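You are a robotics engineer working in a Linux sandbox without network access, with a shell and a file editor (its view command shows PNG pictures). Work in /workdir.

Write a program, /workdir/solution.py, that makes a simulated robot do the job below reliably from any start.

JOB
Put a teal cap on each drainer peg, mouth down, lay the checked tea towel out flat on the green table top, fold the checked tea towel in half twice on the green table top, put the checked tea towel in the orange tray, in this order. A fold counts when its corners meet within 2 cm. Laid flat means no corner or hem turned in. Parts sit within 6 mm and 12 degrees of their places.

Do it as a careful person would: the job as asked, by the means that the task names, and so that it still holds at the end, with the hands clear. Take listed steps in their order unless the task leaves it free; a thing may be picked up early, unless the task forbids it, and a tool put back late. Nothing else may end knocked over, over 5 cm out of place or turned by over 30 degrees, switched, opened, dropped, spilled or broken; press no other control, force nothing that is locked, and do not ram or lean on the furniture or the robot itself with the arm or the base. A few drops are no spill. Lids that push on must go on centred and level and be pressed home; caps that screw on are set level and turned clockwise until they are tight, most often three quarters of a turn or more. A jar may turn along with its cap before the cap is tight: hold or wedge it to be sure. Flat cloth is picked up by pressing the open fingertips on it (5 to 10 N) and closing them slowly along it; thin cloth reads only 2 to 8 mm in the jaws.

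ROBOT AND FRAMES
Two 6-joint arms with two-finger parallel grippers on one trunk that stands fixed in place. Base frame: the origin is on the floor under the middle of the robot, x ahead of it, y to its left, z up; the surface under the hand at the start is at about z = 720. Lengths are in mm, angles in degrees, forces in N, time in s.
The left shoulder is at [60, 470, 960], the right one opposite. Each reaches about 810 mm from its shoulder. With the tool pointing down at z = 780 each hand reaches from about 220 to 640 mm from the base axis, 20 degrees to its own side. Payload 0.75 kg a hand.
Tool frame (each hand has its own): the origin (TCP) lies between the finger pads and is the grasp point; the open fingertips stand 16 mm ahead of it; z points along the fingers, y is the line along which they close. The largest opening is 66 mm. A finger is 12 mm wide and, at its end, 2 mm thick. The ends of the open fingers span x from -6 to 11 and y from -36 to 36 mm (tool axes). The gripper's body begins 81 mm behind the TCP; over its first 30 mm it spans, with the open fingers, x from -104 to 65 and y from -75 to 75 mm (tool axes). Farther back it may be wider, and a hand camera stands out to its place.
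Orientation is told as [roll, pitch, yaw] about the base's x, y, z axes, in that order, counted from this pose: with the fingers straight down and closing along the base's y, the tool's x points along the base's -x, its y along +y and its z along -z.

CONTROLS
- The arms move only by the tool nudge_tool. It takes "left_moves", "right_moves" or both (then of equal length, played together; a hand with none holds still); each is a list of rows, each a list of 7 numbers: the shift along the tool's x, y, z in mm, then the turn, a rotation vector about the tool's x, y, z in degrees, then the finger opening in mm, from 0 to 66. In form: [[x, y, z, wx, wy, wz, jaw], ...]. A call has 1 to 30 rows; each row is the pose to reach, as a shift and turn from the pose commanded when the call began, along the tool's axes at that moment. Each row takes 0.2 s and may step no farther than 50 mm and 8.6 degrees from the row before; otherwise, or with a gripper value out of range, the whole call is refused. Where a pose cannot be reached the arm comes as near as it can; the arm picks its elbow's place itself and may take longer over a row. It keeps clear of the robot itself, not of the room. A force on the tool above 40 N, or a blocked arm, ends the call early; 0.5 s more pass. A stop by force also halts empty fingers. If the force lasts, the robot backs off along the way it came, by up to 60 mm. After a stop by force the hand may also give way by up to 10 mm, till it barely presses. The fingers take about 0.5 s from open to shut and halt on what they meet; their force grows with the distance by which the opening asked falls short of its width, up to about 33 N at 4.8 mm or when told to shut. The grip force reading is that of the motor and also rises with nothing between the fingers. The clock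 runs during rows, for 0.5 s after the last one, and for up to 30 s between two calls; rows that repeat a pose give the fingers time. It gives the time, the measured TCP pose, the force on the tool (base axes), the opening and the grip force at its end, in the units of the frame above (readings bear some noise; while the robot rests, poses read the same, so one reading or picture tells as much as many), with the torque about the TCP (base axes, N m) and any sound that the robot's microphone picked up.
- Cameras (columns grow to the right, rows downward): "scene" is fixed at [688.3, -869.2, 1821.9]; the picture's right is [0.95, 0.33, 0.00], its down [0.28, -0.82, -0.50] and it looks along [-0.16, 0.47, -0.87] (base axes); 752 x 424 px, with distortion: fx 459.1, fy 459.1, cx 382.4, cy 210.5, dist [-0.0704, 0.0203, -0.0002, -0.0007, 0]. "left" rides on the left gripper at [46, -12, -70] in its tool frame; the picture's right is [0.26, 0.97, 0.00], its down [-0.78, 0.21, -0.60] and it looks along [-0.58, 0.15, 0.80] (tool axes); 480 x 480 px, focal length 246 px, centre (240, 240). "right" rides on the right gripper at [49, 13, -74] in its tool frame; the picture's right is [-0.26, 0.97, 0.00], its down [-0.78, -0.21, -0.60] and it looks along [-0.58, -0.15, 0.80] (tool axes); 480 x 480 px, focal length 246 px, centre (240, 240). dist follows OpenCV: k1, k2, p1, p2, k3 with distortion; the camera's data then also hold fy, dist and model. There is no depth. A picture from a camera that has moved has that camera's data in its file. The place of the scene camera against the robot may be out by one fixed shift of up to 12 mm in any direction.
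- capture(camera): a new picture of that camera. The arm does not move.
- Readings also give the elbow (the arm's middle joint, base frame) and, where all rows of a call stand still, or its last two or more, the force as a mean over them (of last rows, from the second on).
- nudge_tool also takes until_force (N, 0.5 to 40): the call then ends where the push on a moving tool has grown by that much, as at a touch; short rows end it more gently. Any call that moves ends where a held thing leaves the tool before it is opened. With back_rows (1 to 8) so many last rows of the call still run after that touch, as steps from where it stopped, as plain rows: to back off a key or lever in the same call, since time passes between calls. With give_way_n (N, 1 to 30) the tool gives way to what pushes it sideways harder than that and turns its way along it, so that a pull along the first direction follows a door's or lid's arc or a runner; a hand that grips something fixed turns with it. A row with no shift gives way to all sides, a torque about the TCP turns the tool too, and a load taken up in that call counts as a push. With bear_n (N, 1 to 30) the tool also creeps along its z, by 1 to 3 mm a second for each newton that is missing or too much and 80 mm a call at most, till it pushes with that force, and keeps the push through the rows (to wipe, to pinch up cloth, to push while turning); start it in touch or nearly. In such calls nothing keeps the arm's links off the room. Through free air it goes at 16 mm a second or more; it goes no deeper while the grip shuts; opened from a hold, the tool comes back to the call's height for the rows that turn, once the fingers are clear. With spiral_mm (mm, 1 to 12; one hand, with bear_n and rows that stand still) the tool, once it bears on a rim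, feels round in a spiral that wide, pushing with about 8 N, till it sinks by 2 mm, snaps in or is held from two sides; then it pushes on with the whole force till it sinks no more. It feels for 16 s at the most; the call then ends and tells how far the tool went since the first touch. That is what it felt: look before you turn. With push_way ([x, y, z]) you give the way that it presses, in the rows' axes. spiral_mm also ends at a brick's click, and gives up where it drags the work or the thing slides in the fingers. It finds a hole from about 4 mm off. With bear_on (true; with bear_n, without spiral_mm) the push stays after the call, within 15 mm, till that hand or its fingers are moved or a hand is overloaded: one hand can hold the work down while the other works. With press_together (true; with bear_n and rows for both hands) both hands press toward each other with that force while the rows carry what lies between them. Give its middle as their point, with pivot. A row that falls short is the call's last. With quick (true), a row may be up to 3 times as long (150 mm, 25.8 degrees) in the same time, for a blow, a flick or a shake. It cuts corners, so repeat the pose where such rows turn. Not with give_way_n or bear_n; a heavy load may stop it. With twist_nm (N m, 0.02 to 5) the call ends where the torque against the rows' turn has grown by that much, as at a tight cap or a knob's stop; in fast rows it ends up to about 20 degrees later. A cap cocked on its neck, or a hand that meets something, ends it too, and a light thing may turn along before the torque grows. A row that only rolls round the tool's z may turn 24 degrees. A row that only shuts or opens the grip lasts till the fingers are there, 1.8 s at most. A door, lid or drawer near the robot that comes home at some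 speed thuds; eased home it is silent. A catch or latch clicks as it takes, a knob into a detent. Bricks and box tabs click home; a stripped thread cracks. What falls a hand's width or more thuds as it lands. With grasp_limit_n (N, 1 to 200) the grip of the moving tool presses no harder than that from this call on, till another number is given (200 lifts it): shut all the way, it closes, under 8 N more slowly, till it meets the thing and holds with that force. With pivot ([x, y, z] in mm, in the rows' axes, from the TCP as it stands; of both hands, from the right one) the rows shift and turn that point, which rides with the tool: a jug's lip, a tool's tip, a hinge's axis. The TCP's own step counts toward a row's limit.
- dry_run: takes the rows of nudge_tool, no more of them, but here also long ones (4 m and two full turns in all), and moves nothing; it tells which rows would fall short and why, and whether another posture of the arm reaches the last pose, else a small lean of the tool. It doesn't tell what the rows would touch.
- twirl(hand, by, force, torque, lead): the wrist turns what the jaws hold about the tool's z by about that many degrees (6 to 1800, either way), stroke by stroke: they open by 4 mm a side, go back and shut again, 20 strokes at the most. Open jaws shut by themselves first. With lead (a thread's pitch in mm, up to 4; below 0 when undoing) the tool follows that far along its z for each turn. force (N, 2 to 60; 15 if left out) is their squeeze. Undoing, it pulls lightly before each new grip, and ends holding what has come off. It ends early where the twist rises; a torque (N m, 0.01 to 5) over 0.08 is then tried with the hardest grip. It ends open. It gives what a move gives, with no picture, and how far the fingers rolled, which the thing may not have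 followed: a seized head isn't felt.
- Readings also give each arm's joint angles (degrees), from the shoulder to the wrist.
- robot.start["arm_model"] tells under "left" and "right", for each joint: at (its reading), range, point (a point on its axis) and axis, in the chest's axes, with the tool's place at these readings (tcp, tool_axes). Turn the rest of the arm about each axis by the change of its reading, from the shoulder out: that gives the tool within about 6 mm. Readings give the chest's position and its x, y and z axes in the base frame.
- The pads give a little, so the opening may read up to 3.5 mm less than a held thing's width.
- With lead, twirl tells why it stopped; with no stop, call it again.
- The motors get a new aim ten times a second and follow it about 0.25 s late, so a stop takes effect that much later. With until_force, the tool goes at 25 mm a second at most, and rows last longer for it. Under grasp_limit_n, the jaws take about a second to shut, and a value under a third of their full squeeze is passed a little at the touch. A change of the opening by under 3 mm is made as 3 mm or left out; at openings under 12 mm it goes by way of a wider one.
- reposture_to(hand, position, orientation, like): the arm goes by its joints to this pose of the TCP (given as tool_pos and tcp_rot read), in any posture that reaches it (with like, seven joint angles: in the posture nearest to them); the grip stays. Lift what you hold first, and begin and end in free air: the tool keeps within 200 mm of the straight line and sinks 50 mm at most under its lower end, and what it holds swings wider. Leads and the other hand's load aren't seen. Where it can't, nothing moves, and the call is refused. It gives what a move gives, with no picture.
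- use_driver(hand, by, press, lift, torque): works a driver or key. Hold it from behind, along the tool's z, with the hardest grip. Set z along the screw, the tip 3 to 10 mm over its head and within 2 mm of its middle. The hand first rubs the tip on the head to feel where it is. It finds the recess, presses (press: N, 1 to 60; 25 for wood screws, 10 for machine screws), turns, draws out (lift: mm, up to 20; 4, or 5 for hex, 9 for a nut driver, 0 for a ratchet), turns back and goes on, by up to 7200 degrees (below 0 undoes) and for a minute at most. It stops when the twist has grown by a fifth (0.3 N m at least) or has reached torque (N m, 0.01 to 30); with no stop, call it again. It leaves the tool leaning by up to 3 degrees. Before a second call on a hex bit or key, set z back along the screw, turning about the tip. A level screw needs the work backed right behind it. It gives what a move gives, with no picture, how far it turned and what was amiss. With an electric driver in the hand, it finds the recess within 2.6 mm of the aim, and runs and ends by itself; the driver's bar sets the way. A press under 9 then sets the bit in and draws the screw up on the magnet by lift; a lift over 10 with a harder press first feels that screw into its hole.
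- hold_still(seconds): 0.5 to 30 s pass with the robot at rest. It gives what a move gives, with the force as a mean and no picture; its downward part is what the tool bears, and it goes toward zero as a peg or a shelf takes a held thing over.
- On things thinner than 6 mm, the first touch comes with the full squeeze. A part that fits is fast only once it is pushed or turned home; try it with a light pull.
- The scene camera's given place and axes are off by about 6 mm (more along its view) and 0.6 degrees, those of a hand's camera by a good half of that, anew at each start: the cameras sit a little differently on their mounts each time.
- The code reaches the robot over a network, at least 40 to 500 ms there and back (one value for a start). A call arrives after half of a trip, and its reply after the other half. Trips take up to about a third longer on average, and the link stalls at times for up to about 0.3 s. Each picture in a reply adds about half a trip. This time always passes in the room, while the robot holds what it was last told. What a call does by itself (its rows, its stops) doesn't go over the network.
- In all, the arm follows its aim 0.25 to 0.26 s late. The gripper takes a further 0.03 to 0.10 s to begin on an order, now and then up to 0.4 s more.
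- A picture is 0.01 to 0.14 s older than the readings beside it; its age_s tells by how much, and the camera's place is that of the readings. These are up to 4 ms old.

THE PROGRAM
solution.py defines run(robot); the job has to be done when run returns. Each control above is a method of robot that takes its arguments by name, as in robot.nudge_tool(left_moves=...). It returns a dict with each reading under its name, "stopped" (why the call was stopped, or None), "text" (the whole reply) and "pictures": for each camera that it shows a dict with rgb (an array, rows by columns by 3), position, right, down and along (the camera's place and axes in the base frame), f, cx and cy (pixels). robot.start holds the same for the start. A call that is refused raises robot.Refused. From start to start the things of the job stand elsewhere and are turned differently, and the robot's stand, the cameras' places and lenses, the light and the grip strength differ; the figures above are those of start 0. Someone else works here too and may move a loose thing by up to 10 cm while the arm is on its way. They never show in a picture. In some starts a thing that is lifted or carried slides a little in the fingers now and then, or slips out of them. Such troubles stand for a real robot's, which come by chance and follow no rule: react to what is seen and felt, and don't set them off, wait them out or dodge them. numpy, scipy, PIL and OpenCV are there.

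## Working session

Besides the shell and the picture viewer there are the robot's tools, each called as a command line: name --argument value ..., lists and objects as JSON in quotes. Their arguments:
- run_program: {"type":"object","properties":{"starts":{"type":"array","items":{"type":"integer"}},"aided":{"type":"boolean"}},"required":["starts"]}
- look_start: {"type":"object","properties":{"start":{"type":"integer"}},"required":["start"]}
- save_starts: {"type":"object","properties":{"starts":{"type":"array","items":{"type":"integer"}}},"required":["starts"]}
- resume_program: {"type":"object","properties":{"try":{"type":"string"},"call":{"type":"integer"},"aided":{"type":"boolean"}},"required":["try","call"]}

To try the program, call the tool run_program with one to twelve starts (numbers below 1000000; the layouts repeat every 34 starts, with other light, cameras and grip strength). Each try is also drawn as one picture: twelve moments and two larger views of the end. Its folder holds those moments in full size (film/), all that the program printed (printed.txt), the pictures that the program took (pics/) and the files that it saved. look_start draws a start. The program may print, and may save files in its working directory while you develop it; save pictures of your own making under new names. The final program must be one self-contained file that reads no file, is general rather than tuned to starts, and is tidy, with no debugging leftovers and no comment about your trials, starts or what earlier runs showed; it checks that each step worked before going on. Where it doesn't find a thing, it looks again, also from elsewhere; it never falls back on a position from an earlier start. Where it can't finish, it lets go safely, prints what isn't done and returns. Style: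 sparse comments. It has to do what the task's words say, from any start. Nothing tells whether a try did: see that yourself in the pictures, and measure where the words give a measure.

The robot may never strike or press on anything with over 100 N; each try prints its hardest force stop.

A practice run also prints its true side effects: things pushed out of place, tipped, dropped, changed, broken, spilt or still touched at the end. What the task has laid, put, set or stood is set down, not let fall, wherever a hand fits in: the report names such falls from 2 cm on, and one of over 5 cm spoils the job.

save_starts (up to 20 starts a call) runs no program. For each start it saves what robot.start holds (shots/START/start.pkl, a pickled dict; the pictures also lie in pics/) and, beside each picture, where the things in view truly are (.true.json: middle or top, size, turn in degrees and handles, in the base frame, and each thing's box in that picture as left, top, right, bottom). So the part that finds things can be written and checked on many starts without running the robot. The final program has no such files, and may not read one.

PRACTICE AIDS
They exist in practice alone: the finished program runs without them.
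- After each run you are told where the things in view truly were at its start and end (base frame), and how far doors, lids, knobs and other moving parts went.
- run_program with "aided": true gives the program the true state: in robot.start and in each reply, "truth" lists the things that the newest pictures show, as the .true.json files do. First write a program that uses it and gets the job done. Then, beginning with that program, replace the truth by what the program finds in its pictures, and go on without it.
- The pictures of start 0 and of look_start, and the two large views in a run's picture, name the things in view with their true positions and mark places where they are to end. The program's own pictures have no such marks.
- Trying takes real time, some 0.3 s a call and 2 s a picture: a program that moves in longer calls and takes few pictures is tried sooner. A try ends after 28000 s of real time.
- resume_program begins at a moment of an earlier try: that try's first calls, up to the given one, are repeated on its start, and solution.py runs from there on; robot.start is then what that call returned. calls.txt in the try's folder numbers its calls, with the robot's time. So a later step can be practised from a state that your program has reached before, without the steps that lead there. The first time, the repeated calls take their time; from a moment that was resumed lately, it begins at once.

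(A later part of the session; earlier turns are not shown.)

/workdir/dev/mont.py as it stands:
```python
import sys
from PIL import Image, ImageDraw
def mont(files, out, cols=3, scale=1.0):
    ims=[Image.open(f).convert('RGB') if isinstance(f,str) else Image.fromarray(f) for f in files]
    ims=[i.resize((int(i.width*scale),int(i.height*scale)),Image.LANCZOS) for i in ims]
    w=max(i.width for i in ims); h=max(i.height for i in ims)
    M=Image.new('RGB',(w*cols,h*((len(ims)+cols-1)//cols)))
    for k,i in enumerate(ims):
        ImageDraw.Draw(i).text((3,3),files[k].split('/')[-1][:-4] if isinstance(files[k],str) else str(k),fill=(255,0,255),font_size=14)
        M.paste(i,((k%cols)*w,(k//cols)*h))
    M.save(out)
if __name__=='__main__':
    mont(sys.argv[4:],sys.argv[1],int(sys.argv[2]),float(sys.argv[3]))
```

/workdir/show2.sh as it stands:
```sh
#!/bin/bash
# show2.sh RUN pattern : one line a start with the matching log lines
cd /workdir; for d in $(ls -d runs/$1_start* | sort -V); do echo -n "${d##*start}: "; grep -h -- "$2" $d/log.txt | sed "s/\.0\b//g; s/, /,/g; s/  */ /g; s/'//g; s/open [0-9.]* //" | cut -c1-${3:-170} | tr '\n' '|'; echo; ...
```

```bash
cd /workdir && cat dev/cloth.py
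```

```text
# ---------------------------------------------------------------- towel

TOWEL = np.array([463., 316.])
STRIP = TOWEL * [1, .5]
CLOTH_Z = 722.
NEAREST = 278.


class Cloth:
    """The towel's footprint on the table."""

    def __init__(self, views, rig, z=CLOTH_Z, checked=.03):
        self.plan = plan = Plan(rig.outline(), 10, 1.5)
        verdicts = plan.vote(views, lambda v: np.where(v.pale, 1., -1. * (v.green | v.wood | v.orange)), z)
        checks = plan.vote(views, lambda v: v.blue * 2. - 1, z) > 0
        self.known = (verdicts != 0) & (depth_inside(plan.points, rig.outline()) > 0)
        self.known &= depth_inside(plan.points, rectangle(rig.board, BOARD_SIZE)) < -4
        pale = morph(self.known & (verdicts > 0), cv2.MORPH_OPEN, 1)
        patches = [blob for blob in blobs(pale, 200) if checks[blob].mean() >= checked]
        self.mask = np.zeros_like(pale)
        if patches:
            gaps = distance_transform_edt(~patches[0]) * plan.step
            self.mask = binary_fill_holes(np.any([blob for blob in patches if gaps[blob].min() < 90], 0))
        self.bare = self.known & (verdicts < 0) & ~self.mask
        self.points = plan.points[self.mask]
        self.area = len(self.points) * plan.step ** 2

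    def fit(self, size):
        return self.plan.fit(self.mask * 1. - self.bare, size)

    def change(self, earlier):
        lost = self.bare & morph(earlier.mask, cv2.MORPH_ERODE, 5)
        return lost.sum() * self.plan.step ** 2

    def corners(self, angle):
        """The outermost points along the diagonals, in the order of rectangle(); NaN where one is not in plain view."""
        found = []
        for diagonal in rectangle(np.array([0, 0, angle]), (2, 2)):
            reach = self.points @ unit(diagonal)
            corner = self.points[reach > reach.max() - 1.5].mean(0)
            around = norm(self.plan.points - corner) < 9
            found.append(corner if self.known[around].mean() > .85 else [np.nan] * 2)
        return np.array(found)

    def corner_near(self, guess, diagonal, within):
        """The outermost point along the diagonal, if it is in plain view and that near the guess."""
        points = self.points[norm(self.points - guess) < 70]
        if len(points):
            reach = points @ unit(diagonal)
            corner = points[reach > reach.max() - 1.5].mean(0)
            if norm(corner - guess) < within and self.known[norm(self.plan.points - corner) < 5].mean() > .9:
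                return corner
        return None

    def edge(self, start, way):
        line = start + np.arange(0, 80, .5)[:, None] * way
        return line[np.argmax(self.plan.at(self.mask * 1., line) < .5)]


class Spatula:
    """A hand held aslant, one finger above the other, so that the lower one can get under cloth."""
    BODY = np.array(list(itertools.product((-104, 65), (-75, 75), (-81, -111)))) - TIP

    def __init__(self, hands, side):
        self.hands, self.side, self.arm = hands, side, hands[side]
        self.sign = 1 if side == 'right' else -1
        self.floor = TABLE_Z

    def way(self, spot, wish, margin=10):
        """The direction nearest to the wish in which the wrist lets the fingers point."""
        outward = bearing(spot - self.arm.shoulder[:2])
        return heading(self.sign * max(self.sign * bearing(wish), self.sign * outward + margin))

    def at(self, spot, height, way, slope, flip=0., opening=0.):
        """The pose with the lower fingertip at that height; flip rolls the camera from the near side over the top."""
        for slope in np.arange(slope, 90, .5):
            T = pose(UP, bearing(way) - 90 * self.sign, 0, self.sign * (90 - slope))
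            T = T @ nudged([0, 0, 0, 0, 0, self.sign * flip])
            T[:3, 3] = at_height(spot, self.floor + height) + (opening / 2 * np.sign(T[2, 1]) + 3 * T[2, 1]) * T[:3, 1]
            if apply(T, self.BODY)[:, 2].min() > self.floor + 8:
                break
        return self.arm.eased(T, UP)

    def feel_table(self, spot, *stance):
        self.hands.follow({self.side: [self.at(spot, h, *stance) for h in (30, 9)]}, 15, settle=2)
        self.hands.press({self.side: self.at(spot, -2, *stance)}, 2)
        self.floor += self.arm.tip()[2, 3] - self.at(spot, 0, *stance)[2, 3]

    def clamp(self, spot, low, high, way, slope):
        """Brings the upper finger down on the lower one, which rises from low to high meanwhile."""
        jaws = np.linspace(self.arm.jaw, 0, 7)[1:]
        path = [self.at(spot, h, way, slope, 0, w) for h, w in zip(np.linspace(low, high, 7)[1:], jaws)]
        self.hands.drag({self.side: path}, {self.side: 0}, {self.side: jaws})
        self.hands.set_jaws({self.side: 0}, free=False, grasp_limit_n=200)
        self.arm.jaw = 0
        return self.arm.width > 1

    def scoop(self, spot, way, depth, height, slope, opening):
        """Skims the table to get under a crease, raises it till the layers hang along the fingers, and shuts."""
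        self.hands.move(self.side, self.at(spot - 40 * way, 60, way, 45, 0, opening), jaw=opening)
        self.feel_table(spot - 11 * way, way, 36, 0, opening)
        skim = [(d, 2.5 * (max(d, 0) / depth) ** 2 - .5, 36) for d in np.linspace(-8, depth, 8)]
        rise = np.linspace(skim[-1], (depth + height / 4, height, slope), 5)[1:]
        for part in (skim, rise):
            path = [self.at(spot + d * way, h, way, s, 0, opening) for d, h, s in part]
            self.hands.drag({self.side: path}, {self.side: 0})
            peek('scoop', self, path[-1])
        return self.clamp(spot + rise[-1, 0] * way, height, height + 2, way, slope)


class Towel:
    def __init__(self, hands, rig):
        self.hands, self.rig = hands, rig
        self.near = rig.outline()[:, 0].min()
        self.beside = rectangle(rig.board, BOARD_SIZE)[:, 1].max()
        self.middle = None
        self.left, self.right = (Spatula(hands, side) for side in SIDES)

    def glance(self, z=CLOTH_Z):
        return Cloth([self.rig.look(name) for name in ('scene', *SIDES)], self.rig, z)

    def inspect(self, enough=lambda cloth: True):
        """Looks at the towel with both hands, from more places until the footprint is good enough."""
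        views = []
        if self.middle is None:
            cloth = Cloth([self.rig.look('scene')], self.rig)
            self.middle = cloth.points.mean(0) if cloth.area else self.rig.table[:2] + [-100, 350]
        for back, apart, z, yaw in ((60, 140, 900, 0), (0, 210, 930, 40), (110, 170, 1000, -30)):
            x, y = np.clip(self.middle[0] - back, 320, 480), np.clip(self.middle[1], -40, 400)
            spots = {'left': [x, y + apart, z], 'right': [x, min(y - apart, -60), z]}
            self.hands.follow({s: [self.hands[s].eased(pose(spots[s], yaw * k, -10))] for s, k in zip(SIDES, (-1, 1))},
                              40, {s: 66 for s in SIDES})
            views += [self.rig.look(name) for name in ('scene', *SIDES)]
            cloth = Cloth(views, self.rig)
            if cloth.area > 5000:
                self.middle = cloth.points.mean(0)
                if enough(cloth):
                    return cloth
        if cloth.area < 5000:
            raise Trouble('the towel is not in sight')
        return cloth

    def approach(self, cloth, goals, opening):
        """Brings the hands just over their goals; backs off if the towel no longer lies as it did."""
        self.hands.follow({s: [shifted(T, 80 * UP), shifted(T, 28 * UP)] for s, T in goals.items()},
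                          jaws={s: opening for s in goals})
        if self.glance().change(cloth) < 1200:
            self.hands.follow({s: [shifted(T, 10 * UP)] for s, T in goals.items()}, 8, settle=1.5 if opening else 4)
            return True
        self.hands.rise(goals, 70)
        return False

    def glide(self, cloth, paths):
        """Slides the towel under the closed fingertips."""
        starts = {s: path[0] for s, path in paths.items()}
        if self.approach(cloth, starts, 0):
            self.hands.press(starts, 4)
            self.hands.drag(paths, dict.fromkeys(paths, 4))
            self.hands.rise(paths, 70)

    def swivel(self, cloth, place, goal, spot, early=0.):
        """Turns and shifts the towel to the goal with two fingertips that draw it taut between them."""
        t = np.linspace(0, 1, 30)[:, None]
        angles = place[2] + t[:, 0] * (goal[2] - place[2])
        u, centres = heading(angles).T, place[:2] + t * (1 + early * (1 - t)) * (goal[:2] - place[:2])
        paths = {}
        for side, k in zip(SIDES, (1, -1)):
            spots = itertools.product(np.arange(spot[0], 20, -5), spot[1] * np.array([1, 1.12, 1.25, .8]))
            tracks = [centres + k * (1 + .02 * t) * (a * u + b * across(u))
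                      for a, b in sorted(spots, key=lambda other: norm(np.subtract(other, spot)))]
            tracks = [p for p in tracks if p[:, 0].min() > NEAREST and norm(p - self.hands[side].shoulder[:2]).max() < 692]
            if not tracks:
                raise Trouble('the towel is out of reach')
            paths[side] = [self.hands[side].eased(pose(at_height(p, CLOTH_Z), angle - angles.mean()))
                           for p, angle in zip(tracks[0], angles)]
        self.glide(cloth, paths)
        self.middle = goal[:2]

    def smooth(self, cloth, corners, i, slack):
        """Draws the side from corner i to the next one out to its length."""
        way = unit(corners[(i + 1) % 4] - corners[i])
        ends = [(corners[i], -way), (corners[(i + 1) % 4], way)]
        if i % 2:
            jobs = dict(zip(SIDES, sorted(ends, key=lambda end: -end[0][1])))
        else:
            jobs = {'left' if i else 'right': max(ends, key=lambda end: end[0][0])}
        paths = {}
        for side, (corner, outward) in jobs.items():
            spots = corner + 25 * across(way) + np.linspace(-30, slack / len(jobs) - 24, 8)[:, None] * outward
            paths[side] = [self.hands[side].eased(pose(at_height(p, CLOTH_Z))) for p in spots]
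        self.glide(cloth, paths)

    def lay_flat(self):
        goal = np.array([450., self.beside + 325, 90])
        for _ in range(8):
            cloth = self.inspect()
            place = cloth.fit(TOWEL)
            place[2] = wrap(place[2] - 50, 180) + 50
            if place[2] < 15 and (place[:2] - 135 * heading(place[2]) - 100 * heading(place[2] + 90))[0] < NEAREST:
                self.swivel(cloth, place, goal + [15, 25, place[2] - 50], (170, 115), .5)
                continue
            if abs(place[2] - 90) > 15 or norm(place[:2] - goal[:2]) > 40 or rectangle(place, TOWEL)[2, 0] < NEAREST:
                self.swivel(cloth, place, goal, (170, 100 if place[2] < 90 else -100), .8)
                continue
            cloth, corners = self.outline(TOWEL, cloth)
            slack = np.tile(TOWEL[::-1], 2) - norm(np.roll(corners, -1, 0) - corners)
            if slack.max() < 20:
                return
            self.smooth(cloth, corners, slack.argmax(), slack.max())
        raise Trouble('the towel does not come to lie flat')

    def grip(self, side, spot, yaw, lean=0., z=CLOTH_Z):
        T = pose(at_height(spot, z), yaw, lean)
        return self.hands[side].eased(T, T[:3, 1])

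    def pinch(self, grips, force):
        for _ in range(3):
            self.hands.press(grips, force)
            rows = int(max(self.hands[s].width for s in grips) / 5) + 1
            if not self.hands.set_jaws({s: 0 for s in grips}, rows, free=False, grasp_limit_n=200)['stopped']:
                break
            for side in grips:
                self.hands[side].jaw = min(self.hands[side].width, 66)
        for side in grips:
            self.hands[side].jaw = 0
        return self.holding(grips)

    def holding(self, sides):
        return all(self.hands[s].width > 1 for s in sides)

    def unpinch(self, grips, opening):
        """Spreads the gathered cloth again and lifts the hands off it."""
        self.hands.press(grips, 4)
        self.hands.set_jaws({s: opening for s in grips}, 8, free=False)
        self.hands.rise(grips, 70)

    def lift(self, grips, height):
        self.hands.follow({s: [self.hands[s].eased(shifted(T, h * UP)) for h in np.linspace(40, height, 4)]
                           for s, T in grips.items()}, 15)

    def drape(self, holds, end, way, slope, opening, floor=TABLE_Z):
        """Lowers the hanging cloth while moving along the way, so that it trails and lies down with its fold at the end."""
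        def at(side, back, height, tilt):
            offset, yaw, lean = holds[side]
            R = turn(at_height(across(way), 0) * tilt) @ pose([0, 0, 0], yaw, lean)[:3, :3]
            return self.hands[side].eased(frame(at_height(end + offset - back * way, floor + height), R))

        tilt = slope[-1][2]
        self.hands.follow({s: [at(s, *slope[0])] for s in holds}, 20)
        self.hands.follow({s: [at(s, *spot) for spot in slope[1:]] for s in holds}, 15)
        jaws = [*np.linspace(0, opening, 9)[1:], opening]
        paths = {s: [at(s, -w / 2, 14 + w / 2 * np.sin(np.radians(tilt)), tilt) for w in jaws] for s in holds}
        self.hands.send({s: self.hands[s].aims(self.hands[s].joint_path(p)) for s, p in paths.items()},
                        {s: jaws for s in holds})
        self.hands.follow({s: [at(s, -opening / 2 - 10, 80, tilt / 2)] for s in holds}, 15)
        self.middle = end - way * slope[0][0] * .4

    def outline(self, size, cloth=None):
        """The footprint and its corners: near right, far right, far left, near left."""
        def plain(cloth):
            return np.isfinite(cloth.corners(wrap(cloth.fit(size)[2], 90))).all()

        if cloth is None or not plain(cloth):
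            cloth = self.inspect(plain)
        place = cloth.fit(size)
        angle = wrap(place[2], 90)
        fitted = rectangle([*place[:2], angle], size if abs(place[2]) < 45 else size[::-1])
        corners = cloth.corners(angle)
        return cloth, np.where(np.isfinite(corners), corners, fitted)

    def fold_lengthwise(self):
        """Pinches both ends of the long middle line, lifts, and lays the two hanging halves down together."""
        for _ in range(4):
            cloth, corners = self.outline(TOWEL)
            v = unit((corners[2:] - corners[:2]).mean(0))
            centre = corners.mean(0)
            half = (corners[2:] - corners[:2]).mean(0) @ v / 2 - 22
            grips = {s: self.grip(s, centre + k * half * v, bearing(v) - 90 - 90 * k) for s, k in zip(SIDES, (1, -1))}
            if not self.approach(cloth, grips, 44):
                continue
            if not self.pinch(grips, 7):
                self.unpinch(grips, 44)
                continue
            self.lift(grips, 190)
            holds = {s: (np.array([0, k * (half + 3)]), -90 * k, 0) for s, k in zip(SIDES, (1, -1))}
            self.drape(holds, np.array([328., self.beside + 325]), heading(180),
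                       [(275, 185, 0), (260, 162, 0), (150, 115, 5), (85, 80, 15), (20, 35, 25), (0, 14, 25)], 44)
            return
        raise Trouble('the towel cannot be pinched')
```

```bash
cd /workdir && cat dev/fold.py dev/main.py dev/x11.py dev/traces.py dev/dbg2.py; cat dev/variants.txt | tail -14
```

```text
    def close_up(self, sides, z):
        return Cloth([self.rig.look(side) for side in sides], self.rig, z, 0)

    def lay_out_strip(self):
        """Turns the strip so that both hands can point at its near end from the sides; gives its corners."""
        goal = np.array([527., 22., -18.])
        for _ in range(6):
            cloth = self.inspect()
            place = cloth.fit(STRIP)
            place[2] = wrap(place[2] + 60, 180) - 60
            if (np.abs(place - goal) < [20, 25, 7]).all():
                return self.outline(STRIP, cloth)[1]
            if abs(place[2]) > 45:
                self.swivel(cloth, np.r_[place[:2], place[2] % 180], goal + [-5, 0, 180], (130, -40), .3)
            else:
                self.swivel(cloth, place, goal, (130, 40))
        raise Trouble('the folded towel does not slide into place')

    def lead(self, legs):
        """Runs both hands through legs of poses, taking out after each leg what the left one has strayed."""
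        stray = np.zeros(3)
        for left, right in legs:
            self.hands.drag({'left': [shifted(T, -stray) for T in left], 'right': right}, dict.fromkeys(SIDES, 0))
            stray += .6 * (self.hands['left'].tip()[:3, 3] - left[-1][:3, 3])
            peek('lead', self.left, left[-1])

    def trace_hem(self, bend, corner, spot, u):
        """The right hand raises the crease; the left one's lower finger enters under the end and runs along it to the spot."""
        left, right, n = self.left, self.right, across(u)
        crease = right.arm.tip()[:2, 3]

        def tent(t):
            return right.at(crease + t * (12 * n + V['gu'] * u), 17 + 36 * t, right.way(crease, n, 12 + 6 * t), 36 - 21 * t)

        def on_end(c, a):
            return bend + c * unit(corner - bend) + a * u

        def stance(p, askew):
            way = heading(bearing(-n) + askew * wrap(bearing(left.way(p, u)) - bearing(-n)))
            return way, 37, 20 * max(askew, 0), 66

        c, d = V['c'], 22
        outside = on_end(c + 12, -22)
        self.hands.follow({'right': [tent(0), tent(1)]}, 10)
        self.hands.move('left', left.at(outside + 30 * n, 90, left.way(outside, u, 25), 50, 0, 66), jaw=66)
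        left.feel_table(outside, *stance(outside, 1))
        self.hands.move('left', left.at(outside, 8, *stance(outside, 1)), 4)
        peek('raised', left)
        stops = np.array([[*outside, 8, 1, 1], [*on_end(c + 6, -8), 2.5, 1, 1], [*on_end(c, 13), 2.5, 1, 1],
                          [*on_end(c + 30, d), 3, 1, 1], [*on_end(norm(corner - bend) - 45, d + 3), 4, .6, 1],
                          [*spot - V['inner'] * n + V['over'] * u, 4, V['yaw'], .4], [*spot, 3, 0, 0]])
        legs = [np.linspace(a, b, 6 + 3 * (b[4] < 1))[1:] for a, b in zip(stops, stops[1:])]
        self.lead([([left.at(s[:2], s[2], *stance(s[:2], s[4])) for s in leg], [tent(s[3]) for s in leg]) for leg in legs])
        return left.clamp(spot, 3, 9, -n, 37)

    def carry(self, holds, u, stops, step):
        """Moves both hands, pointing at each other, through stops: (along, height, slope, flip)."""
        self.hands.follow({hand.side: [hand.at(p + a * u, h, hand.way(p + a * u, hand.sign * across(u), 18), slope,
                                               min(flip, 174 - 4 * hand.sign)) for a, h, slope, flip in stops]
                           for hand, p in zip((self.left, self.right), holds)}, step)

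    def release(self, holds, u):
        """One hand after the other lowers its hold, opens a little and draws its fingers out sideways."""
        for hand, spot, height in ((self.right, holds[1], 21), (self.left, holds[0], V['low'])):
            way = hand.sign * across(u)
            stance = hand.way(spot, way, 18), 41 - 3 * hand.sign, (174 - 4 * hand.sign) * (hand.arm.tip()[:2, 0] @ u > 0)
            self.hands.move(hand.side, hand.at(spot, height, *stance), 8, settle=1.2 if hand is self.left else 0)
            peek('down', hand)
            self.hands.set_jaws({hand.side: V['gape']}, 3)
            peek('open', hand)
            self.hands.follow({hand.side: [hand.at(spot - out * way, height + up, *stance) for out, up in ((28, 2), (52, 55))]}, 10)
        peek('laid', self.left)

    def withdraw(self, centre, stances):
        self.hands.follow({hand.side: [hand.at(centre - [40, 170 * hand.sign], 180, heading(90 * hand.sign), slope, flip)
                                       for slope, flip in stances] for hand in (self.left, self.right)})

    def take_end(self):
        """Takes the strip's near end by its crease and by its open corners; gives the holds, these two spots and the strip's way."""
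        for _ in range(4):
            corners = self.lay_out_strip()
            u = unit(corners[1] - corners[0] + corners[2] - corners[3])
            n = across(u)
            self.hands.follow({hand.side: [hand.at(p + 55 * (u - hand.sign * n), 130, heading(90 * hand.sign), 65)]
                               for hand, p in ((self.left, corners[3]), (self.right, corners[0]))}, jaws=dict.fromkeys(SIDES, 66))
            hems, tube = self.close_up(['left'], 724), self.close_up(['right'], 727)
            corner, bend = hems.corner_near(corners[3], n - u, 25), tube.corner_near(corners[0], -n - u, 25)
            peek('found', self, corner, bend, u)
            if corner is None or bend is None:
                continue
            crease = tube.edge(bend + 30 * u + 40 * n, -n)
            if not self.right.scoop(crease, self.right.way(crease, n, 12), 10, 13, 34, 44):
                self.hands.set_jaws({'right': 30}, 2)
                self.hands.move('right', self.right.at(crease - 40 * n, 80, heading(90), 60), 15)
                continue
            peek('crease', self.right)
            gripped = self.trace_hem(bend, corner, hems.edge(corner + 34 * u - 40 * n, n) - 23 * n, u)
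            peek('clamped', self.left)
            holds = np.array([self.hands[s].tip()[:2, 3] for s in SIDES]) + [0 * n, 6 * n]
            self.carry(holds, u, [(0, 48, 38, 0)], 12)
            flap = self.flap() if gripped else None
            if flap is not None:
                return holds, corner, bend, u, flap
            self.release(holds, u)
        raise Trouble('the end of the folded towel cannot be taken')

    def flap(self):
        """How far the corner stands out beside the left fingers; None if a layer has stayed on the table."""
        view, tip = self.rig.look('left'), self.left.arm.tip()
        eye = apply(np.linalg.inv(tip), view.T[:3, 3])
        rays = view.rays(pixels(morph(view.pale & ~view.hidden, cv2.MORPH_OPEN, 1))) @ tip[:3, :3]
        points = (eye + rays * (-22 - eye[2]) / rays[:, 2:])[:, :2]
        points = points[(np.abs(points - [28, 4]) < 22).all(1)]
        if len(points) and points[:, 1].max() < 19:
            found = points[points[:, 1] > points[:, 1].max() - .5, 0].mean()
            peek('lifted', self.left, view, found)
            return found
        peek('lifted', self.left, view, None)
        return None

    def fold_across(self):
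        """Carries the near end up, which draws the far end in, then over and down onto the far end."""
        holds, corner, bend, u, flap = self.take_end()
        n = across(u)
        back = (270 - holds[:, 0].min()) / u[0]
        self.carry(holds, u, [(max(back, 0) + 8, 130, 22, 45), (back, 285, 15, 85)], 20)
        self.carry(holds, u, [(back + 9, 202, 15, 100), (back + 97, 170, 25, 120), (back + 146, 122, 30, 138)], 20)
        far = corner + (back + 272) * u + 19 * n
        seen = self.close_up(SIDES, 724)
        found = seen.corner_near(far, u + n, 35)
        end = None if found is None else seen.corner_near(found - 152 * n - 3 * u, u - n, 20)
        peek('high', self, far, found, end)
        far = far if found is None else found
        a, b = unit(bend - corner), unit(-152 * n - 3 * u if end is None else end - far)
        mirror = np.outer(b, a) - np.outer(across(b), across(a))
        u = -mirror @ u
        n = across(u)
        holds = far - (12 + flap / 2 + V['bias']) * u - 27 * n + [0 * u, mirror @ (holds[1] - holds[0]) + 3 * n]
        self.carry(holds, u, [(-16, 70, 37, 178), (-5, 34, 42, 178)], 12)
        found = self.close_up(['left'], 722.5).corner_near(far, u + n, 25)
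        peek('low', self, far, found, u)
        holds = holds + (0 if found is None else found - far)
        self.carry(holds, u, [(-2, 21, 42, 178)], 8)
        held = self.holding(SIDES)
        self.release(holds, u)
        self.withdraw(holds.mean(0), ((40, 150), (60, 100), (70, 50), (70, 0)))
        self.middle = holds.mean(0) - 60 * u
        if not held:
            raise Trouble('the towel slipped out of the fingers')

    def take_packet(self):
        """Turns the folded towel's crease toward the tray and takes it there with the right hand."""
        goal = np.array([518., 65., 75.])
        for _ in range(6):
            cloth = self.inspect()
            place = cloth.fit(TOWEL / 2)
            place[2] = wrap(place[2] - 45, 180) + 45
            if (np.abs(place - goal) > [30, 30, 13]).any():
                self.swivel(cloth, place, goal, (75, 40))
                continue
            v = heading(place[2])
            spot = place[:2] - TOWEL[0] / 4 * v
            self.hands.park('left')
            self.hands.move('right', self.right.at(spot - 50 * v + 20 * across(v), 110, v, 60), jaw=66)
            crease = self.close_up(['right'], 732).edge(spot + 40 * v, -v)
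            peek('packet', self, crease - spot, v)
            if norm(crease - spot) < 20 and self.right.scoop(crease, v, 21, 19, 28, 56):
                return v
            self.hands.set_jaws({'right': 30}, 2)
            self.hands.move('right', self.right.at(spot - 50 * v, 110, v, 60), 15)
        raise Trouble('the folded towel cannot be taken')

    def put_in_tray(self):
        """Draws the folded towel by its crease over the rim and along the tray."""
        v, right = self.take_packet(), self.right
        peek('taken', right)
        start, centre, y = right.arm.tip()[:2, 3], self.rig.tray[:2], heading(self.rig.tray[2] % 180)
        aside = (centre - start - 200 * v) @ across(y) * across(y)
        self.hands.follow({'right': [right.at(start - 12 * v, 48, v, 40), right.at(centre + 170 * y + aside / 4, 100, y, 50),
                                     right.at(centre + 60 * y + aside / 8, 100, y, 52)]}, 15)
        peek('rim', right)
        self.hands.follow({'right': [right.at(centre + a * y, h, y, slope)
                                     for a, h, slope in ((-30, 80, 52), (-80, 40, 55), (-112, 20, 58))]}, 12)
        peek('in', right)
        jaws = [8, 16, 24, 30]
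        self.hands.drag({'right': [right.at(centre - 112 * y, 20, y, 58, 0, w) for w in jaws]}, {'right': 0}, {'right': jaws})
        self.hands.follow({'right': [right.at(centre - a * y, h, y, slope, 0, 30) for a, h, slope in ((131, 32, 62), (145, 65, 62), (150, 130, 70))]}, 10)
        self.hands.move('right', pose([*centre - [120, 0], 930], 0, -5), 40, 66)
        peek('end', right)


# ---------------------------------------------------------------- the job

def steps(hands, rig):
    towel = Towel(hands, rig)
    return [('put the caps on the pegs', Caps(hands, rig).run),
            ('lay the towel flat', towel.lay_flat),
            ('fold the towel once', towel.fold_lengthwise),
            ('fold the towel again', towel.fold_across),
            ('put the towel in the tray', towel.put_in_tray)]


def run(robot):
    hands = Hands(robot)
    rig = Rig(robot, hands)
    rig.survey()
    for name, step in steps(hands, rig):
        step()
    hands.park(*SIDES)

VARIANTS = eval(open('/workdir/dev/variants.txt').read())
V = dict(c=48, gu=8, inner=8, over=0, yaw=-.35, bias=2, low=13, gape=14); V.update(VARIANTS.get(START, {}))
SHOTS = []; S = {}
def shot(cam, at=None, r=80, v=None):
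    v = v or S['rig'].look(cam); im = v.rgb
    if at is not None:
        u, w = np.clip(v.project(np.array(at, float)).astype(int), 0, im.shape[1::-1]); im = cv2.copyMakeBorder(im, 200, 200, 200, 200, 0)[w + 200 - r:w + 200 + r, u + 200 - r:u + 200 + r]
    SHOTS.append(cv2.resize(np.clip(im * (85 / v.felt_bright), 0, 255).astype(np.uint8), (240, 240), interpolation=cv2.INTER_CUBIC if at is not None else cv2.INTER_AREA))
    save('strip', np.hstack(SHOTS))
def tc():
    t = SPY[0].towel()
    return np.array(t['own_corners']) + [*S['rig'].board[:2] - SPY[0].board, -720] if t else np.zeros((4, 3))
def rel(P, o, u): return None if P is None else ri((np.array(P)[..., :2] - o[:2]) @ np.array([u, across(u)]).T)
def near(): C = tc()[S['i'][:2]]; return [a + [round(z)] for a, z in zip(rel(C, S['o'], S['u']), C[:, 2])]
def stack(u): C = tc()[S['i']]; return [a + [round(z)] for a, z in zip(rel(C, C[3], u), C[:, 2])][:3]
def peek(tag, who, *a):
    if tag == 'found':
        S['rig'] = who.rig; C = tc(); S['u'] = a[2]; S['i'] = np.argsort(C[:, :2] @ a[2]); S['o'] = C[S['i'][0]]; S['stage'] = 1
        log('FOUND', VARIANTS.get(START), 'theta', ri(bearing(a[2])), 'corner', rel(a[0], S['o'], a[2]), 'bend', rel(a[1], S['o'], a[2]), near())
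    elif tag == 'scoop':
        T = who.arm.tip(); shot(who.side, apply(T, [0, who.arm.width / 2 * -np.sign(T[2, 1]), 0]), 90)
        log('  scoop floor', round(who.floor - 720, 1), 'miss', fmt(T[:3, 3] - a[0][:3, 3]), 'F', ri(who.arm.force), near() if S['stage'] == 1 else stack(S['u']))
    elif tag == 'lead':
        S.setdefault('L', []).append(ri(who.arm.tip()[:3, 3] - a[0][:3, 3]))
        if len(S['L']) in (2, 3, 4, 6): shot('left', who.arm.tip()[:3, 3], 170)
        if len(S['L']) == 6: log('  lead', S.pop('L')[:3], near())
    elif tag in ('crease', 'raised', 'clamped'):
        shot(who.side, who.arm.tip()[:3, 3], 170); log(' ', tag, near(), who.arm.width)
    elif tag == 'lifted':
        shot('left', v=a[0]); T = who.arm.tip(); log(' ', tag, near(), 'flap', a[1] and round(a[1], 1), ri((tc()[S['i'][0]] + [0, 0, 720] - T[:3, 3]) @ T[:3, :3]), SPY[0].n)
    elif tag == 'high':
        true = tc()[S['i'][3]]; log('  high guess', rel(a[0], true, S['u']), 'found', rel(a[1], true, S['u']), 'end', rel(a[2], true, S['u']))
    elif tag == 'low':
        true = tc()[S['i'][3]]; S['u'] = a[2]; log('  low was', rel(a[0], true, S['u']), 'found', rel(a[1], true, S['u']), 'u', ri(bearing(a[2])))
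    elif tag in ('down', 'open', 'laid'):
        if who.side == 'right': return
        shot('left'); T = who.arm.tip(); log(' ', tag, stack(S['u']), *(['tip', rel(T[:2, 3], tc()[S['i'][3]], S['u']), 'swing', ri(bearing(T[:2, 0]) - bearing(S['u']))] if tag == 'down' else []))
    elif tag == 'packet':
        S['stage'] = 2; S['u'] = a[1]; log('PACKET', ri(a[0]), ri(bearing(a[1])), stack(a[1]))
    else:
        shot('right'); S['u'] = heading(90) if tag != 'taken' else S['u']; log(' ', tag, stack(S['u']), who.arm.width, ri(tc()[:, :2].mean(0) - S['rig'].tray[:2]))
trace(Rig, 'locate_tray', lambda s, a, r: fmt(s.tray - s.table))
trace(Caps, 'take_stock', lambda s, a, r: (r[0], len(r[1]), truth_line('caps')) if len(r[0]) in (0, ) or len(r[0]) != len(r[1]) else None)
trace(Caps, 'pick', lambda s, a, r: None if r else (r, s.arm.width, truth_line('caps')))
def show_held(s, a, r):
    c = min((t for t in SPY[0].truth or [] if 'bottle' in t['name']), key=lambda t: norm(t['centre'] - s.arm.tip()[:3, 3]), default=None)
    s.heldlog = getattr(s, 'heldlog', []) + [(round(r[0, 3], 1), c and c['tilt'])]
    return None
trace(Caps, 'held', show_held)
def show_put(s, a, r):
    h, s.heldlog = getattr(s, 'heldlog', []), []
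    return None if len(h) == 1 and abs(h[0][0]) < 3 and (h[0][1] or 0) < 3 and s.arm.width > 40 else str(h).replace('np.float64', '')
trace(Caps, 'put', show_put)
trace(Towel, 'inspect', snap_cloth)
trace(Cloth, 'change', lambda s, a, r: r if r > 100 else None)
trace(Towel, 'pinch', lambda s, a, r: [(s.hands[k].width, s.hands.pressed[k]) for k, T in a[0].items()])
old_follow = Hands.follow
def new_follow(self, paths, step=30., jaws=None, settle=0.):
    n0 = SPY[0].n; old_follow(self, paths, step, jaws, settle)
    if step <= 8 and list(paths) == ['right'] and norm(self['right'].tip()[:2, 3] - self['right'].goal[:2, 3]) > 3:
        a = self['right']; log('      f', SPY[0].n, 'calls', SPY[0].n - n0, 'z', ri(a.goal[2, 3]), 'miss', fmt(a.tip()[:3, 3] - a.goal[:3, 3]), 'Fz', a.force[2])
Hands.follow = new_follow

FIRST = 1
trace(Towel, 'smooth', lambda s, a, r: (int(a[2]), ri(a[3])))
old_press = Hands.press
def new_press(self, goals, force):
    r = old_press(self, goals, force); self.pressed = {s: ri(self[s].tip()[:3, 3] - T[:3, 3]) + [round(self[s].force[2])] for s, T in goals.items()}; return r
Hands.press = new_press
LAST = 4

SPY = []; LAST = 9
def ri(a): return np.round(np.array(a, float)).astype(int).tolist() if np.isfinite(np.array(a, float)).all() else str(np.round(a))
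def truth_line(kind):
    s = SPY[0]
    if not s.truth: return ''
    if kind == 'caps':
        return [ri(t['centre']) + ([t['tilt']] if t.get('tilt') else []) for t in s.truth if 'bottle' in t['name']]
    t = s.towel()
    if not t: return 'no towel'
    C = np.array(t['own_corners']); d = lambda a, b: int(round(norm(C[a] - C[b])))
    P = [d(0, 3), d(1, 2), d(0, 1), d(3, 2), d(0, 2), d(1, 3)]
    if t['lies_open'] > .8: return 'flat %s top %d %s' % (ri(C.mean(0)[:2]), t['top_z'] - 720, P)
    if P[2] > 300:
        u = unit(C[1] + C[2] - C[0] - C[3])[:2]; M = np.array([u, across(u)])
        return 'strip %s %d top %d gaps %s %s len %d' % (ri(C.mean(0) - [0, 0, 720]), bearing(u), t['top_z'] - 720, ri(M @ (C[0] - C[3])[:2]), ri(M @ (C[1] - C[2])[:2]), P[2])
    return 'at %s %s open %.2f top %d max %d' % (ri(C.mean(0) - [0, 0, 720]), ri(C - C.mean(0)), t['lies_open'], t['top_z'] - 720, max(P))
def trace(cls, name, show=lambda s, a, r: ''):
    f = getattr(cls, name)
    def g(self, *a, **k):
        r = f(self, *a, **k)
        msg = show(self, a, r)
        if msg is not None: log(SPY[0].n, name, msg)
        return r
    setattr(cls, name, g)
def show_inspect(s, a, r):
    return truth_line('towel')
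old_cloth = Cloth.__init__
def new_cloth(self, views, rig, *a, **k):
    old_cloth(self, views, rig, *a, **k); self.views = views
Cloth.__init__ = new_cloth
def snap_cloth(s, a, r):
    lo, hi = np.array([200., -330]), np.array([740., 480])
    if r.points[:, 1].mean() < -250: lo[1], hi[1] = -700, 110
    save('c%03d' % SPY[0].n, ortho(r.views, lo, hi, 1.4))
    return show_inspect(s, a, r)
exec(open('/workdir/dev/traces.py').read())
real_run = run
@guarded
def run(robot):
    SPY.append(Spy(robot)); real_run(SPY[0]); log('END', SPY[0].t, truth_line('towel'))

old_steps = steps
def steps(hands, rig):
    s = SPY[0]
    if s.jump:
        for a in hands.arms.values():
            a.read(s.jump); a.aim = a.q.copy(); a.jaw = min(a.width, 66); a.goal = a.tip()
    return old_steps(hands, rig)[int(s.stage):LAST]
{34:dict(), 35:dict(), 36:dict(), 37:dict(), 38:dict(yaw=0), 39:dict(yaw=0), 40:dict(yaw=0), 41:dict(yaw=0), 42:dict(yaw=-.6, over=-3), 43:dict(yaw=-.6, over=-3), 44:dict(yaw=-.6, over=4), 45:dict(yaw=-.6, over=4)}
```

```bash
cd /workdir && ./show2.sh 043 "lifted\|low was\| down \| open \[\|laid" 120
```

```text
34:  lifted [[7,-3,58],[21,-7,63]] flap 24 [29,5,-19] 106| low was [0,-5] found [2,-2] u -18| down [[-2,-12,28],[-21,-14,30],[-14,0,1]] tip [-26,-30] swing -1| open [[3,-9,18],[-18,-10,24],[-14,0,1]]| laid [[3,-6,2],[-14,-2,4],[-14,0,1]]|
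35:  lifted [[4,0,57],[17,-6,63]] flap 29.9 [28,4,-21] 136| low was [1,-4] found [-4,2] u -22| down [[0,-8,25],[-16,-11,30],[-14,0,1]] tip [-34,-25] swing 0| open [[6,-5,19],[-13,-7,26],[-14,-1,1]]| laid [[6,-1,1],[-12,0,4],[-14,-1,1]]|
36:  lifted [[5,-4,56],[18,-9,65]] flap 27.1 [28,8,-22] 125| low was [-3,1] found [-2,2] u -22| down [[-1,-6,26],[-21,-9,31],[-14,1,1]] tip [-31,-26] swing 1| open [[2,-1,20],[-18,-4,27],[-14,0,1]]| laid [[4,3,5],[-10,4,3],[-14,1,1]]|
37:  lifted [[4,-5,60],[15,-9,64]] flap 26.9 [25,3,-22] 111| low was [-6,-3] found [-6,1] u -20| down [[-2,-10,26],[-17,-12,28],[-12,1,1]] tip [-36,-27] swing -1| open [[4,-4,20],[-12,-6,24],[-11,1,1]]| laid [[6,-1,4],[-7,-1,3],[-11,1,1]]|
38:  lifted [[1,-5,60],[12,-11,66]] flap 32.3 [35,5,-21] 137| low was [0,-1] found [4,-1] u -21| down [[4,-10,30],[-9,-11,28],[-12,-2,1]] tip [-25,-30] swing -1| open [[4,-1,23],[-9,-5,23],[-12,-2,1]]| laid [[4,3,3],[-6,1,3],[-12,-2,1]]|
39:  lifted [[0,-6,54],[14,-8,64]] flap 35.3 [31,7,-18] 117| low was [1,-12] found [-4,0] u -22| down [[6,-14,29],[-11,-10,30],[-13,-3,1]] tip [-35,-30] swing 0| open [[5,-7,21],[-12,-5,24],[-13,-3,1]]| laid [[6,-3,1],[-9,2,4],[-13,-3,1]]|
40:  lifted [[7,-3,57],[18,-7,65]] flap 27 [27,7,-25] 113| low was [-5,-9] found [-4,-2] u -21| down [[3,-13,31],[-17,-11,32],[-12,1,1]] tip [-31,-31] swing -1| open [[3,-6,25],[-15,-6,28],[-12,1,1]]| laid [[4,-3,3],[-13,0,4],[-12,1,1]]|
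41:  lifted [[-2,-6,56],[9,-9,65]] flap 32.4 [28,5,-22] 134| low was [-5,-7] found [-7,2] u -24| down [[2,-11,29],[-12,-10,29],[-12,0,1]] tip [-38,-27] swing 0| open [[3,-3,20],[-11,-4,25],[-12,1,1]]| laid [[3,1,2],[-13,2,3],[-12,1,1]]|
42:  lifted [[2,-1,54],[14,-5,65]] flap 35.8 [30,9,-21] 119| low was [-8,4] found [-7,1] u -22| down [[9,-12,28],[-10,-7,31],[-13,-1,1]] tip [-38,-27] swing -1| open [[11,-4,16],[-8,-2,22],[-13,-1,1]]| laid [[11,0,1],[-8,4,3],[-13,-1,1]]|
43:  lifted [[1,-6,56],[14,-10,64]] flap 33.1 [29,7,-22] 115| low was [-7,2] found [-7,1] u -20| down [[2,-8,25],[-16,-8,30],[-13,1,1]] tip [-38,-27] swing -1| open [[2,0,24],[-14,-3,27],[-13,1,1]]| laid [[5,4,2],[-8,5,3],[-13,1,1]]|
44:  lifted [[2,-2,54],[14,-6,66]] flap 30.8 [25,10,-21] 114| low was [-6,4] found [-7,1] u -20| down [[3,-9,29],[-15,-5,33],[-12,-1,1]] tip [-36,-26] swing -1| open [[0,-1,28],[-15,1,31],[-12,-1,1]]| laid [[2,6,4],[-9,8,3],[-12,-1,1]]|
45:  lifted [[6,-4,58],[18,-7,67]] flap 28.3 [26,6,-22] 111| low was [-4,-3] found [-1,-1] u -18| down [[4,-15,33],[-16,-9,33],[-13,-2,1]] tip [-29,-29] swing -1| open [[2,-8,24],[-14,-5,27],[-13,-2,1]]| laid [[4,-4,3],[-11,1,4],[-13,-2,1]]|
```

```bash
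cd /workdir && cat dev/dbg.py dev/ld.py dev/fake2.py; ls runs/043_start34 runs/042_start12; head -c 1500 runs/042_start12/calls.txt 2>/dev/null; ls; df -h . | tail -1
```

```text
# ---- development only
import os, pickle, time, sys, traceback
np.set_printoptions(precision=1, suppress=True, linewidth=200)
import re
START = int(re.search(r'start(\d+)', os.getcwd()).group(1)) if 'start' in os.getcwd() else -1
FIRST = 0
def log(*a):
    with open('log.txt', 'a') as f: print(*a, file=f)
def load_rec(p):
    f = open(p, 'rb'); R = []
    while True:
        try: R.append(pickle.load(f))
        except EOFError: return R
class Spy:
    def __init__(s, robot):
        s.r = robot; s.start = robot.start; s.Refused = robot.Refused; s.n = 0; s.t = 0; s.old = []; s.jump = None; s.stage = FIRST
        if type(robot).__name__ == 'Fake':
            s.old = robot.old; s.start = s.old[0][2]
        elif 'arm_model' not in robot.start or robot.start.get('time_s', 0) > 0:
            base, s.stage = [l.split() for l in open('/workdir/dev/resume.txt') if l.split()[0].endswith('start%d' % START)][-1]
            s.old = load_rec('/workdir/runs/%s/rec.pkl' % base)[:20]; s.start = s.old[0][2]; s.jump = robot.start
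        s.truth = s.start.get('truth')
        s.board = next((np.array(t['centre'][:2]) for t in s.truth or [] if t['name'] == 'draining board'), None)
        s.rec = open('rec.pkl', 'wb'); pickle.dump(('start', {}, s.start), s.rec)
    def __getattr__(s, name):
        def call(**kw):
            s.n += 1
            if s.n < len(s.old):
                assert s.old[s.n][0] == name and s.old[s.n][1].get('camera') == kw.get('camera'), ('replay differs', s.n, name, s.old[s.n][0])
                q = s.old[s.n][2]
                if s.n == len(s.old) - 1: log('---- live from call', s.n + 1)
            else:
                q = getattr(s.r, name)(**kw)
            if name == 'capture' and q.get('truth'): s.truth = q['truth']
            s.t = q.get('time_s', s.t)
            if q.get('stopped') or 'short' in q['text'] or 'sound' in q['text']:
                log('   !!', s.n, name, [l[:150] for l in q['text'].split('\n') if not l.startswith(('left_', 'right_', 'chest', 'time_s')) and 'joints allow' not in l])
            pickle.dump((name, kw, q), s.rec); s.rec.flush()
            return q
        return call
    def towel(s):
        return next((t for t in s.truth or [] if 'towel' in t['name']), None)
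def save(name, im):
    cv2.imwrite(name + '.jpg', np.ascontiguousarray(im[..., ::-1]), [cv2.IMWRITE_JPEG_QUALITY, 92])
def fmt(a): return np.round(np.array(a, float), 1).tolist()
class Lab:
    def __init__(s, robot):
        s.robot = Spy(robot); s.hands = Hands(s.robot); s.rig = Rig(s.robot, s.hands)
        T = {t['name']: t for t in s.robot.truth}
        s.rig.survey()
        s.off = np.r_[s.rig.board[:2] - T['draining board']['centre'][:2], 0] + [1, 0, 0]
        s.k = 0
    def corners(s):
        return np.array(s.robot.towel()['own_corners']) + s.off
    def snap(s, cam, tag=''):
        v = s.rig.look(cam); s.k += 1
        im = np.clip(v.rgb * (100 / v.felt_bright), 0, 255).astype(np.uint8)
        save('p%02d_%s' % (s.k, tag), im); return v
    def state(s, side, tag=''):
        a = s.hands[side]; log('   ', tag, side, 'tip', fmt(a.tip()[:3, 3]), 'miss', fmt(a.tip()[:3, 3] - a.goal[:3, 3]), 'F', fmt(a.force), 'w', a.width)
def ortho(views, lo, hi, res=1., z=722.):
    xs, ys = np.arange(hi[0], lo[0], -res), np.arange(hi[1], lo[1], -res)
    P = at_height(np.stack(np.meshgrid(xs, ys, indexing='ij'), -1), z)
    out = np.zeros(P.shape, np.float32); best = np.zeros(P.shape[:2])
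    for v in views:
        uv = v.project(P).astype(np.float32)
        d = P - v.T[:3, 3]
        q = v.sees(P) * v.f[0] / norm(d) * np.abs(unit(d)[..., 2]) ** 2
        im = cv2.remap(v.rgb, uv[..., 0], uv[..., 1], cv2.INTER_LINEAR) * (90 / v.felt_bright)
        out[q > best] = im[q > best]; best = np.maximum(q, best)
    return np.clip(out, 0, 255).astype(np.uint8)
def mark(im, lo, hi, res, pts, col=(255, 0, 0)):
    for p in pts:
        cv2.circle(im, (int((hi[1] - p[1]) / res), int((hi[0] - p[0]) / res)), 3, col, 1)
    return im
def guarded(f):
    def run(robot):
        try: f(robot)
        except Exception: log(' | '.join(l.strip() for l in traceback.format_exc().split('\n') if l.strip() and '^^' not in l and '~~' not in l)[-330:])
    return run
"""offline: rebuild the rig from a try's record"""
import sys, os, pickle, importlib.util, numpy as np, cv2
sys.path.insert(0, '/workdir/dev')
from mont import mont
def module(*parts):
    src = ''.join(open('/workdir/dev/' + p).read() for p in parts)
    m = type(sys)('m'); exec(compile(src, 'parts', 'exec'), m.__dict__); return m
def load_rec(p):
    f = open('/workdir/runs/%s/rec.pkl' % p, 'rb'); R = []
    while True:
        try: R.append(pickle.load(f))
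        except EOFError: return R
class Replay:
    def __init__(s, R): s.R = R; s.n = 0; s.start = R[0][2]
    def __getattr__(s, name):
        def call(**kw):
            s.n += 1; assert s.R[s.n][0] == name, (s.n, name, s.R[s.n][0]); return s.R[s.n][2]
        return call
def rig_of(m, run):
    r = Replay(load_rec(run)); H = m.Hands(r); rig = m.Rig(r, H); rig.survey(); return r, H, rig
def views_of(m, r, H, rig):
    """all later pictures: (call, view, truth)"""
    out = []
    while r.n + 1 < len(r.R):
        name, kw, q = r.R[r.n + 1]
        if name == 'capture': v = rig.look(kw['camera']); out.append((r.n, v, q.get('truth')))
        else:
            r.n += 1
            if 'left_width' in q:
                for a in H.arms.values(): a.read(q)
    return out
# offline kinematic test of fold_across + put_in_tray with ideal perception. usage: fake2.py TRY [angle]
import sys, os, runpy, numpy as np, pickle, traceback
base = sys.argv[1]; ang = float(sys.argv[2]) if len(sys.argv) > 2 else 8
d = '/tmp/fake_start' + base.split('start')[-1]; os.makedirs(d, exist_ok=True); os.chdir(d); os.system('rm -f *.txt *.jpg')
G = {}; exec(compile(open('/workdir/solution.py').read(), 'solution.py', 'exec'), G)
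R = G['load_rec']('/workdir/runs/%s/rec.pkl' % base)
class Fake:
    Refused = RuntimeError
    def __init__(s):
        s.old = R[:20]; s.start = R[0][2]; s.t = 0
        s.arms = {k: G['Arm'](k, s.start) for k in G['SIDES']}
        s.last = dict([r[2] for r in s.old if 'left_width' in r[2]][-1])
        for a in s.arms.values(): a.read(s.last)
        s.lo = {k: np.full(6, 999.) for k in s.arms}; s.hi = {k: np.full(6, -999.) for k in s.arms}
    def capture(s, camera): return [r[2] for r in s.old if r[1].get('camera') == camera][-1]
    def nudge_tool(s, **k):
        for side, a in s.arms.items():
            if side + '_moves' in k:
                T0 = a.chain(a.q)[0]; prev = np.zeros(6); assert len(k[side + '_moves']) <= 30; n = len(k[side + '_moves'])
                for r in k[side + '_moves']:
                    assert np.linalg.norm(np.array(r[:3]) - prev[:3]) <= 50 and 0 <= r[6] <= 66, r
                    assert np.linalg.norm(G['rotvec'](G['turn'](prev[3:6]).T @ G['turn'](r[3:6]))) <= 8.6, r
                    prev = np.array(r[:6]); q0 = a.q; a.q = a.solve(T0 @ G['nudged'](r), a.q, True)
                    if np.abs(a.q - q0).max() > 22: print('fast joint', side, q0.round(), a.q.round())
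                    s.lo[side] = np.minimum(s.lo[side], a.q); s.hi[side] = np.maximum(s.hi[side], a.q)
                s.last[side + '_joint angles'] = np.insert(a.q, 2, 0); s.last[side + '_tool_pos'] = a.chain(a.q)[0][:3, 3]; s.last[side + '_width'] = max(r[6], 2.3)
        s.t += .2 * n + .7; s.last['stopped'] = None; s.last['text'] = ''
        return dict(s.last)
F = Fake(); spy = G['Spy'](F); G['SPY'].append(spy); H = G['Hands'](spy); rig = G['Rig'](spy, H)
cache = '/tmp/cal_%s.pkl' % base
if os.path.exists(cache):
    x, rig.tray = pickle.load(open(cache, 'rb')); rig.unpack(x); spy.n = 19
    for a in H.arms.values(): a.read(F.last); a.aim = a.q.copy()
else:
    rig.survey(); pickle.dump((rig.packed(), rig.tray), open(cache, 'wb'))
tw = G['Towel'](H, rig); rect = G['rectangle']; print('near', round(tw.near), 'beside', round(tw.beside))
class C:
    def __init__(s, p): s.p = np.array(p, float); s.p[2] = (s.p[2] + 60) % 180 - 60; s.points = s.p[None, :2]
    def fit(s, size): return s.p.copy()
    def change(s, o): return 0
state = [C([400, tw.beside + 325, 90])]
def inspect(self, *a):
    x, y = np.clip(state[0].p[0] - 60, 320, 480), state[0].p[1]
    H.follow({s: [H[s].eased(G['pose'](p, 0, -10))] for s, p in (('left', [x, y + 140, 900]), ('right', [x, min(y - 140, -60), 900]))}, 40); return state[0]
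T = G['Towel']; T.inspect = inspect; T.glance = lambda s: state[0]
sw = T.swivel
def swivel(self, cloth, place, goal, *a):
    sw(self, cloth, place, goal, *a); state[0] = C(goal + [0, 0, ang - 8])
T.swivel = swivel
def outline(self, size, cloth=None):
    p = state[0].p; a = G['wrap'](p[2], 90); return state[0], rect([*p[:2], a], size if abs(p[2]) < 45 else size[::-1])
T.outline = outline
class CC:
    def __init__(s, *a): pass
    def corner_near(s, g, d, w): return g
    def edge(s, p, w): return p + 40 * w
G['Cloth'] = CC; rig.look = lambda k: None; G['peek'] = lambda tag, who, *a: tag == 'down' and print('down', who.arm.tip()[:3, 3].round(), 'yaw', G['bearing'](who.arm.tip()[:2, 0]).round(), who.arm.q.round()); T.flap = lambda *a: 29.
try:
    state[0] = C([400, tw.beside + 325, 90]); tw.fold_across(); print('t', F.t); state[0] = C([440, 55, -20 + ang - 8]); tw.put_in_tray(); print('t', F.t)
except Exception: print(traceback.format_exc()[-700:])
for k in F.lo: print(k, F.lo[k].round(), F.hi[k].round())
runs/042_start12:
c131.jpg
c147.jpg
c160.jpg
c164.jpg
c181.jpg
c194.jpg
c249.jpg
c262.jpg
calls.txt
film
film.png
log.txt
pics
printed.txt
rec.pkl
solution.py
strip.jpg

runs/043_start34:
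c024.jpg
c037.jpg
c041.jpg
c057.jpg
c070.jpg
calls.txt
film
film.png
log.txt
pics
printed.txt
rec.pkl
solution.py
strip.jpg
1 2.5 s nudge_tool
2 2.8 s capture
3 3.2 s capture
4 3.7 s capture
5 7.1 s nudge_tool
6 7.3 s capture
7 7.8 s capture
8 12.0 s nudge_tool
9 12.3 s capture
10 12.7 s capture
11 16.1 s nudge_tool
12 16.4 s capture
13 16.8 s capture
14 22.1 s nudge_tool
15 22.4 s capture
16 22.8 s capture
17 28.5 s nudge_tool
18 28.8 s capture
19 29.2 s capture
20 35.0 s nudge_tool
21 40.8 s nudge_tool
22 41.1 s capture
23 44.0 s nudge_tool
24 44.2 s capture
25 46.0 s nudge_tool
26 47.2 s nudge_tool
27 47.5 s capture
28 49.2 s nudge_tool
29 50.4 s nudge_tool
30 51.6 s nudge_tool
31 52.8 s nudge_tool
32 55.0 s nudge_tool
33 57.6 s nudge_tool
34 57.8 s capture
35 59.6 s nudge_tool
36 60.8 s nudge_tool
37 62.6 s nudge_tool
38 63.8 s nudge_tool
39 64.1 s capture
40 65.5 s nudge_tool
41 66.7 s nudge_tool
42 68.6 s nudge_tool
43 70.0 s nudge_tool
44 72.8 s nudge_tool
45 74.4 s nudge_tool
46 76.4 s nudge_tool
47 76.7 s capture
48 79.1 s nudge_tool
49 79.4 s capture
50 81.2 s nudge_tool
51 82.3 s nudge_tool
52 82.6 s capture
53 84.4 s nudge_tool
54 85.6 s nudge_tool
55 86.8 s nudge_tool
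56 89.0 s nudge_tool
57 91.6 s nudge_tool
58 91.9 s capture
59 93.6 s nudge_tool
60 94.8 s nudge_tool
61 96.6 s nudge_tool
62 98.0 s nudge_tool
63 99.6 s nudge_tool
64 101.2 s nudge_tool
65 103.0 s nudge_tool
66 103.3 s capture
67 105.7 s nudge_tool
68 106.0 s capture
69 107.8 s nudge_tool
70 108.9 s nudge_tool
71 109.2 s capture
72 110.8 s nudge_tool
73 112.0 s nudge_tool
74 114.2 s nudge_tool
75 116.8 s nudge_tool
76 1NOTES.md
__pycache__
b.sh
build.sh
dev
last.sh
pics
runs
shots
show.sh
show2.sh
solution.py
start0
v
/dev/vda        252G   17G   65G  21% /
```

```bash
cd /workdir && cat runs/04[0-3]_start*/log.txt | grep -i "stop" | sed 's/[0-9.]\+/N/g' | sort | uniq -c | sort -rn | head -20
```

```text
      7    !! N nudge_tool ['stopped in row N (right hand): the held thing left the tool; the commanded pose is now the measured one']
      5    !! N nudge_tool ['stopped in row N (left hand): the held thing left the tool; the commanded pose is now the measured one']
      4 ot) | File "solutionNpy", line N, in run | SPYNappend(Spy(robot)); real_run(SPY[N]); log('END', SPY[N]Nt, truth_line('towel')) | File "solutionNpy", line N, in run | step() | File "solutionNpy", line N, in fold_across | if VNget('stop') or min(npNarray(zs())[i[:N]]) < N: raise Trouble('stop') | <run_path>NTrouble: stop
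```

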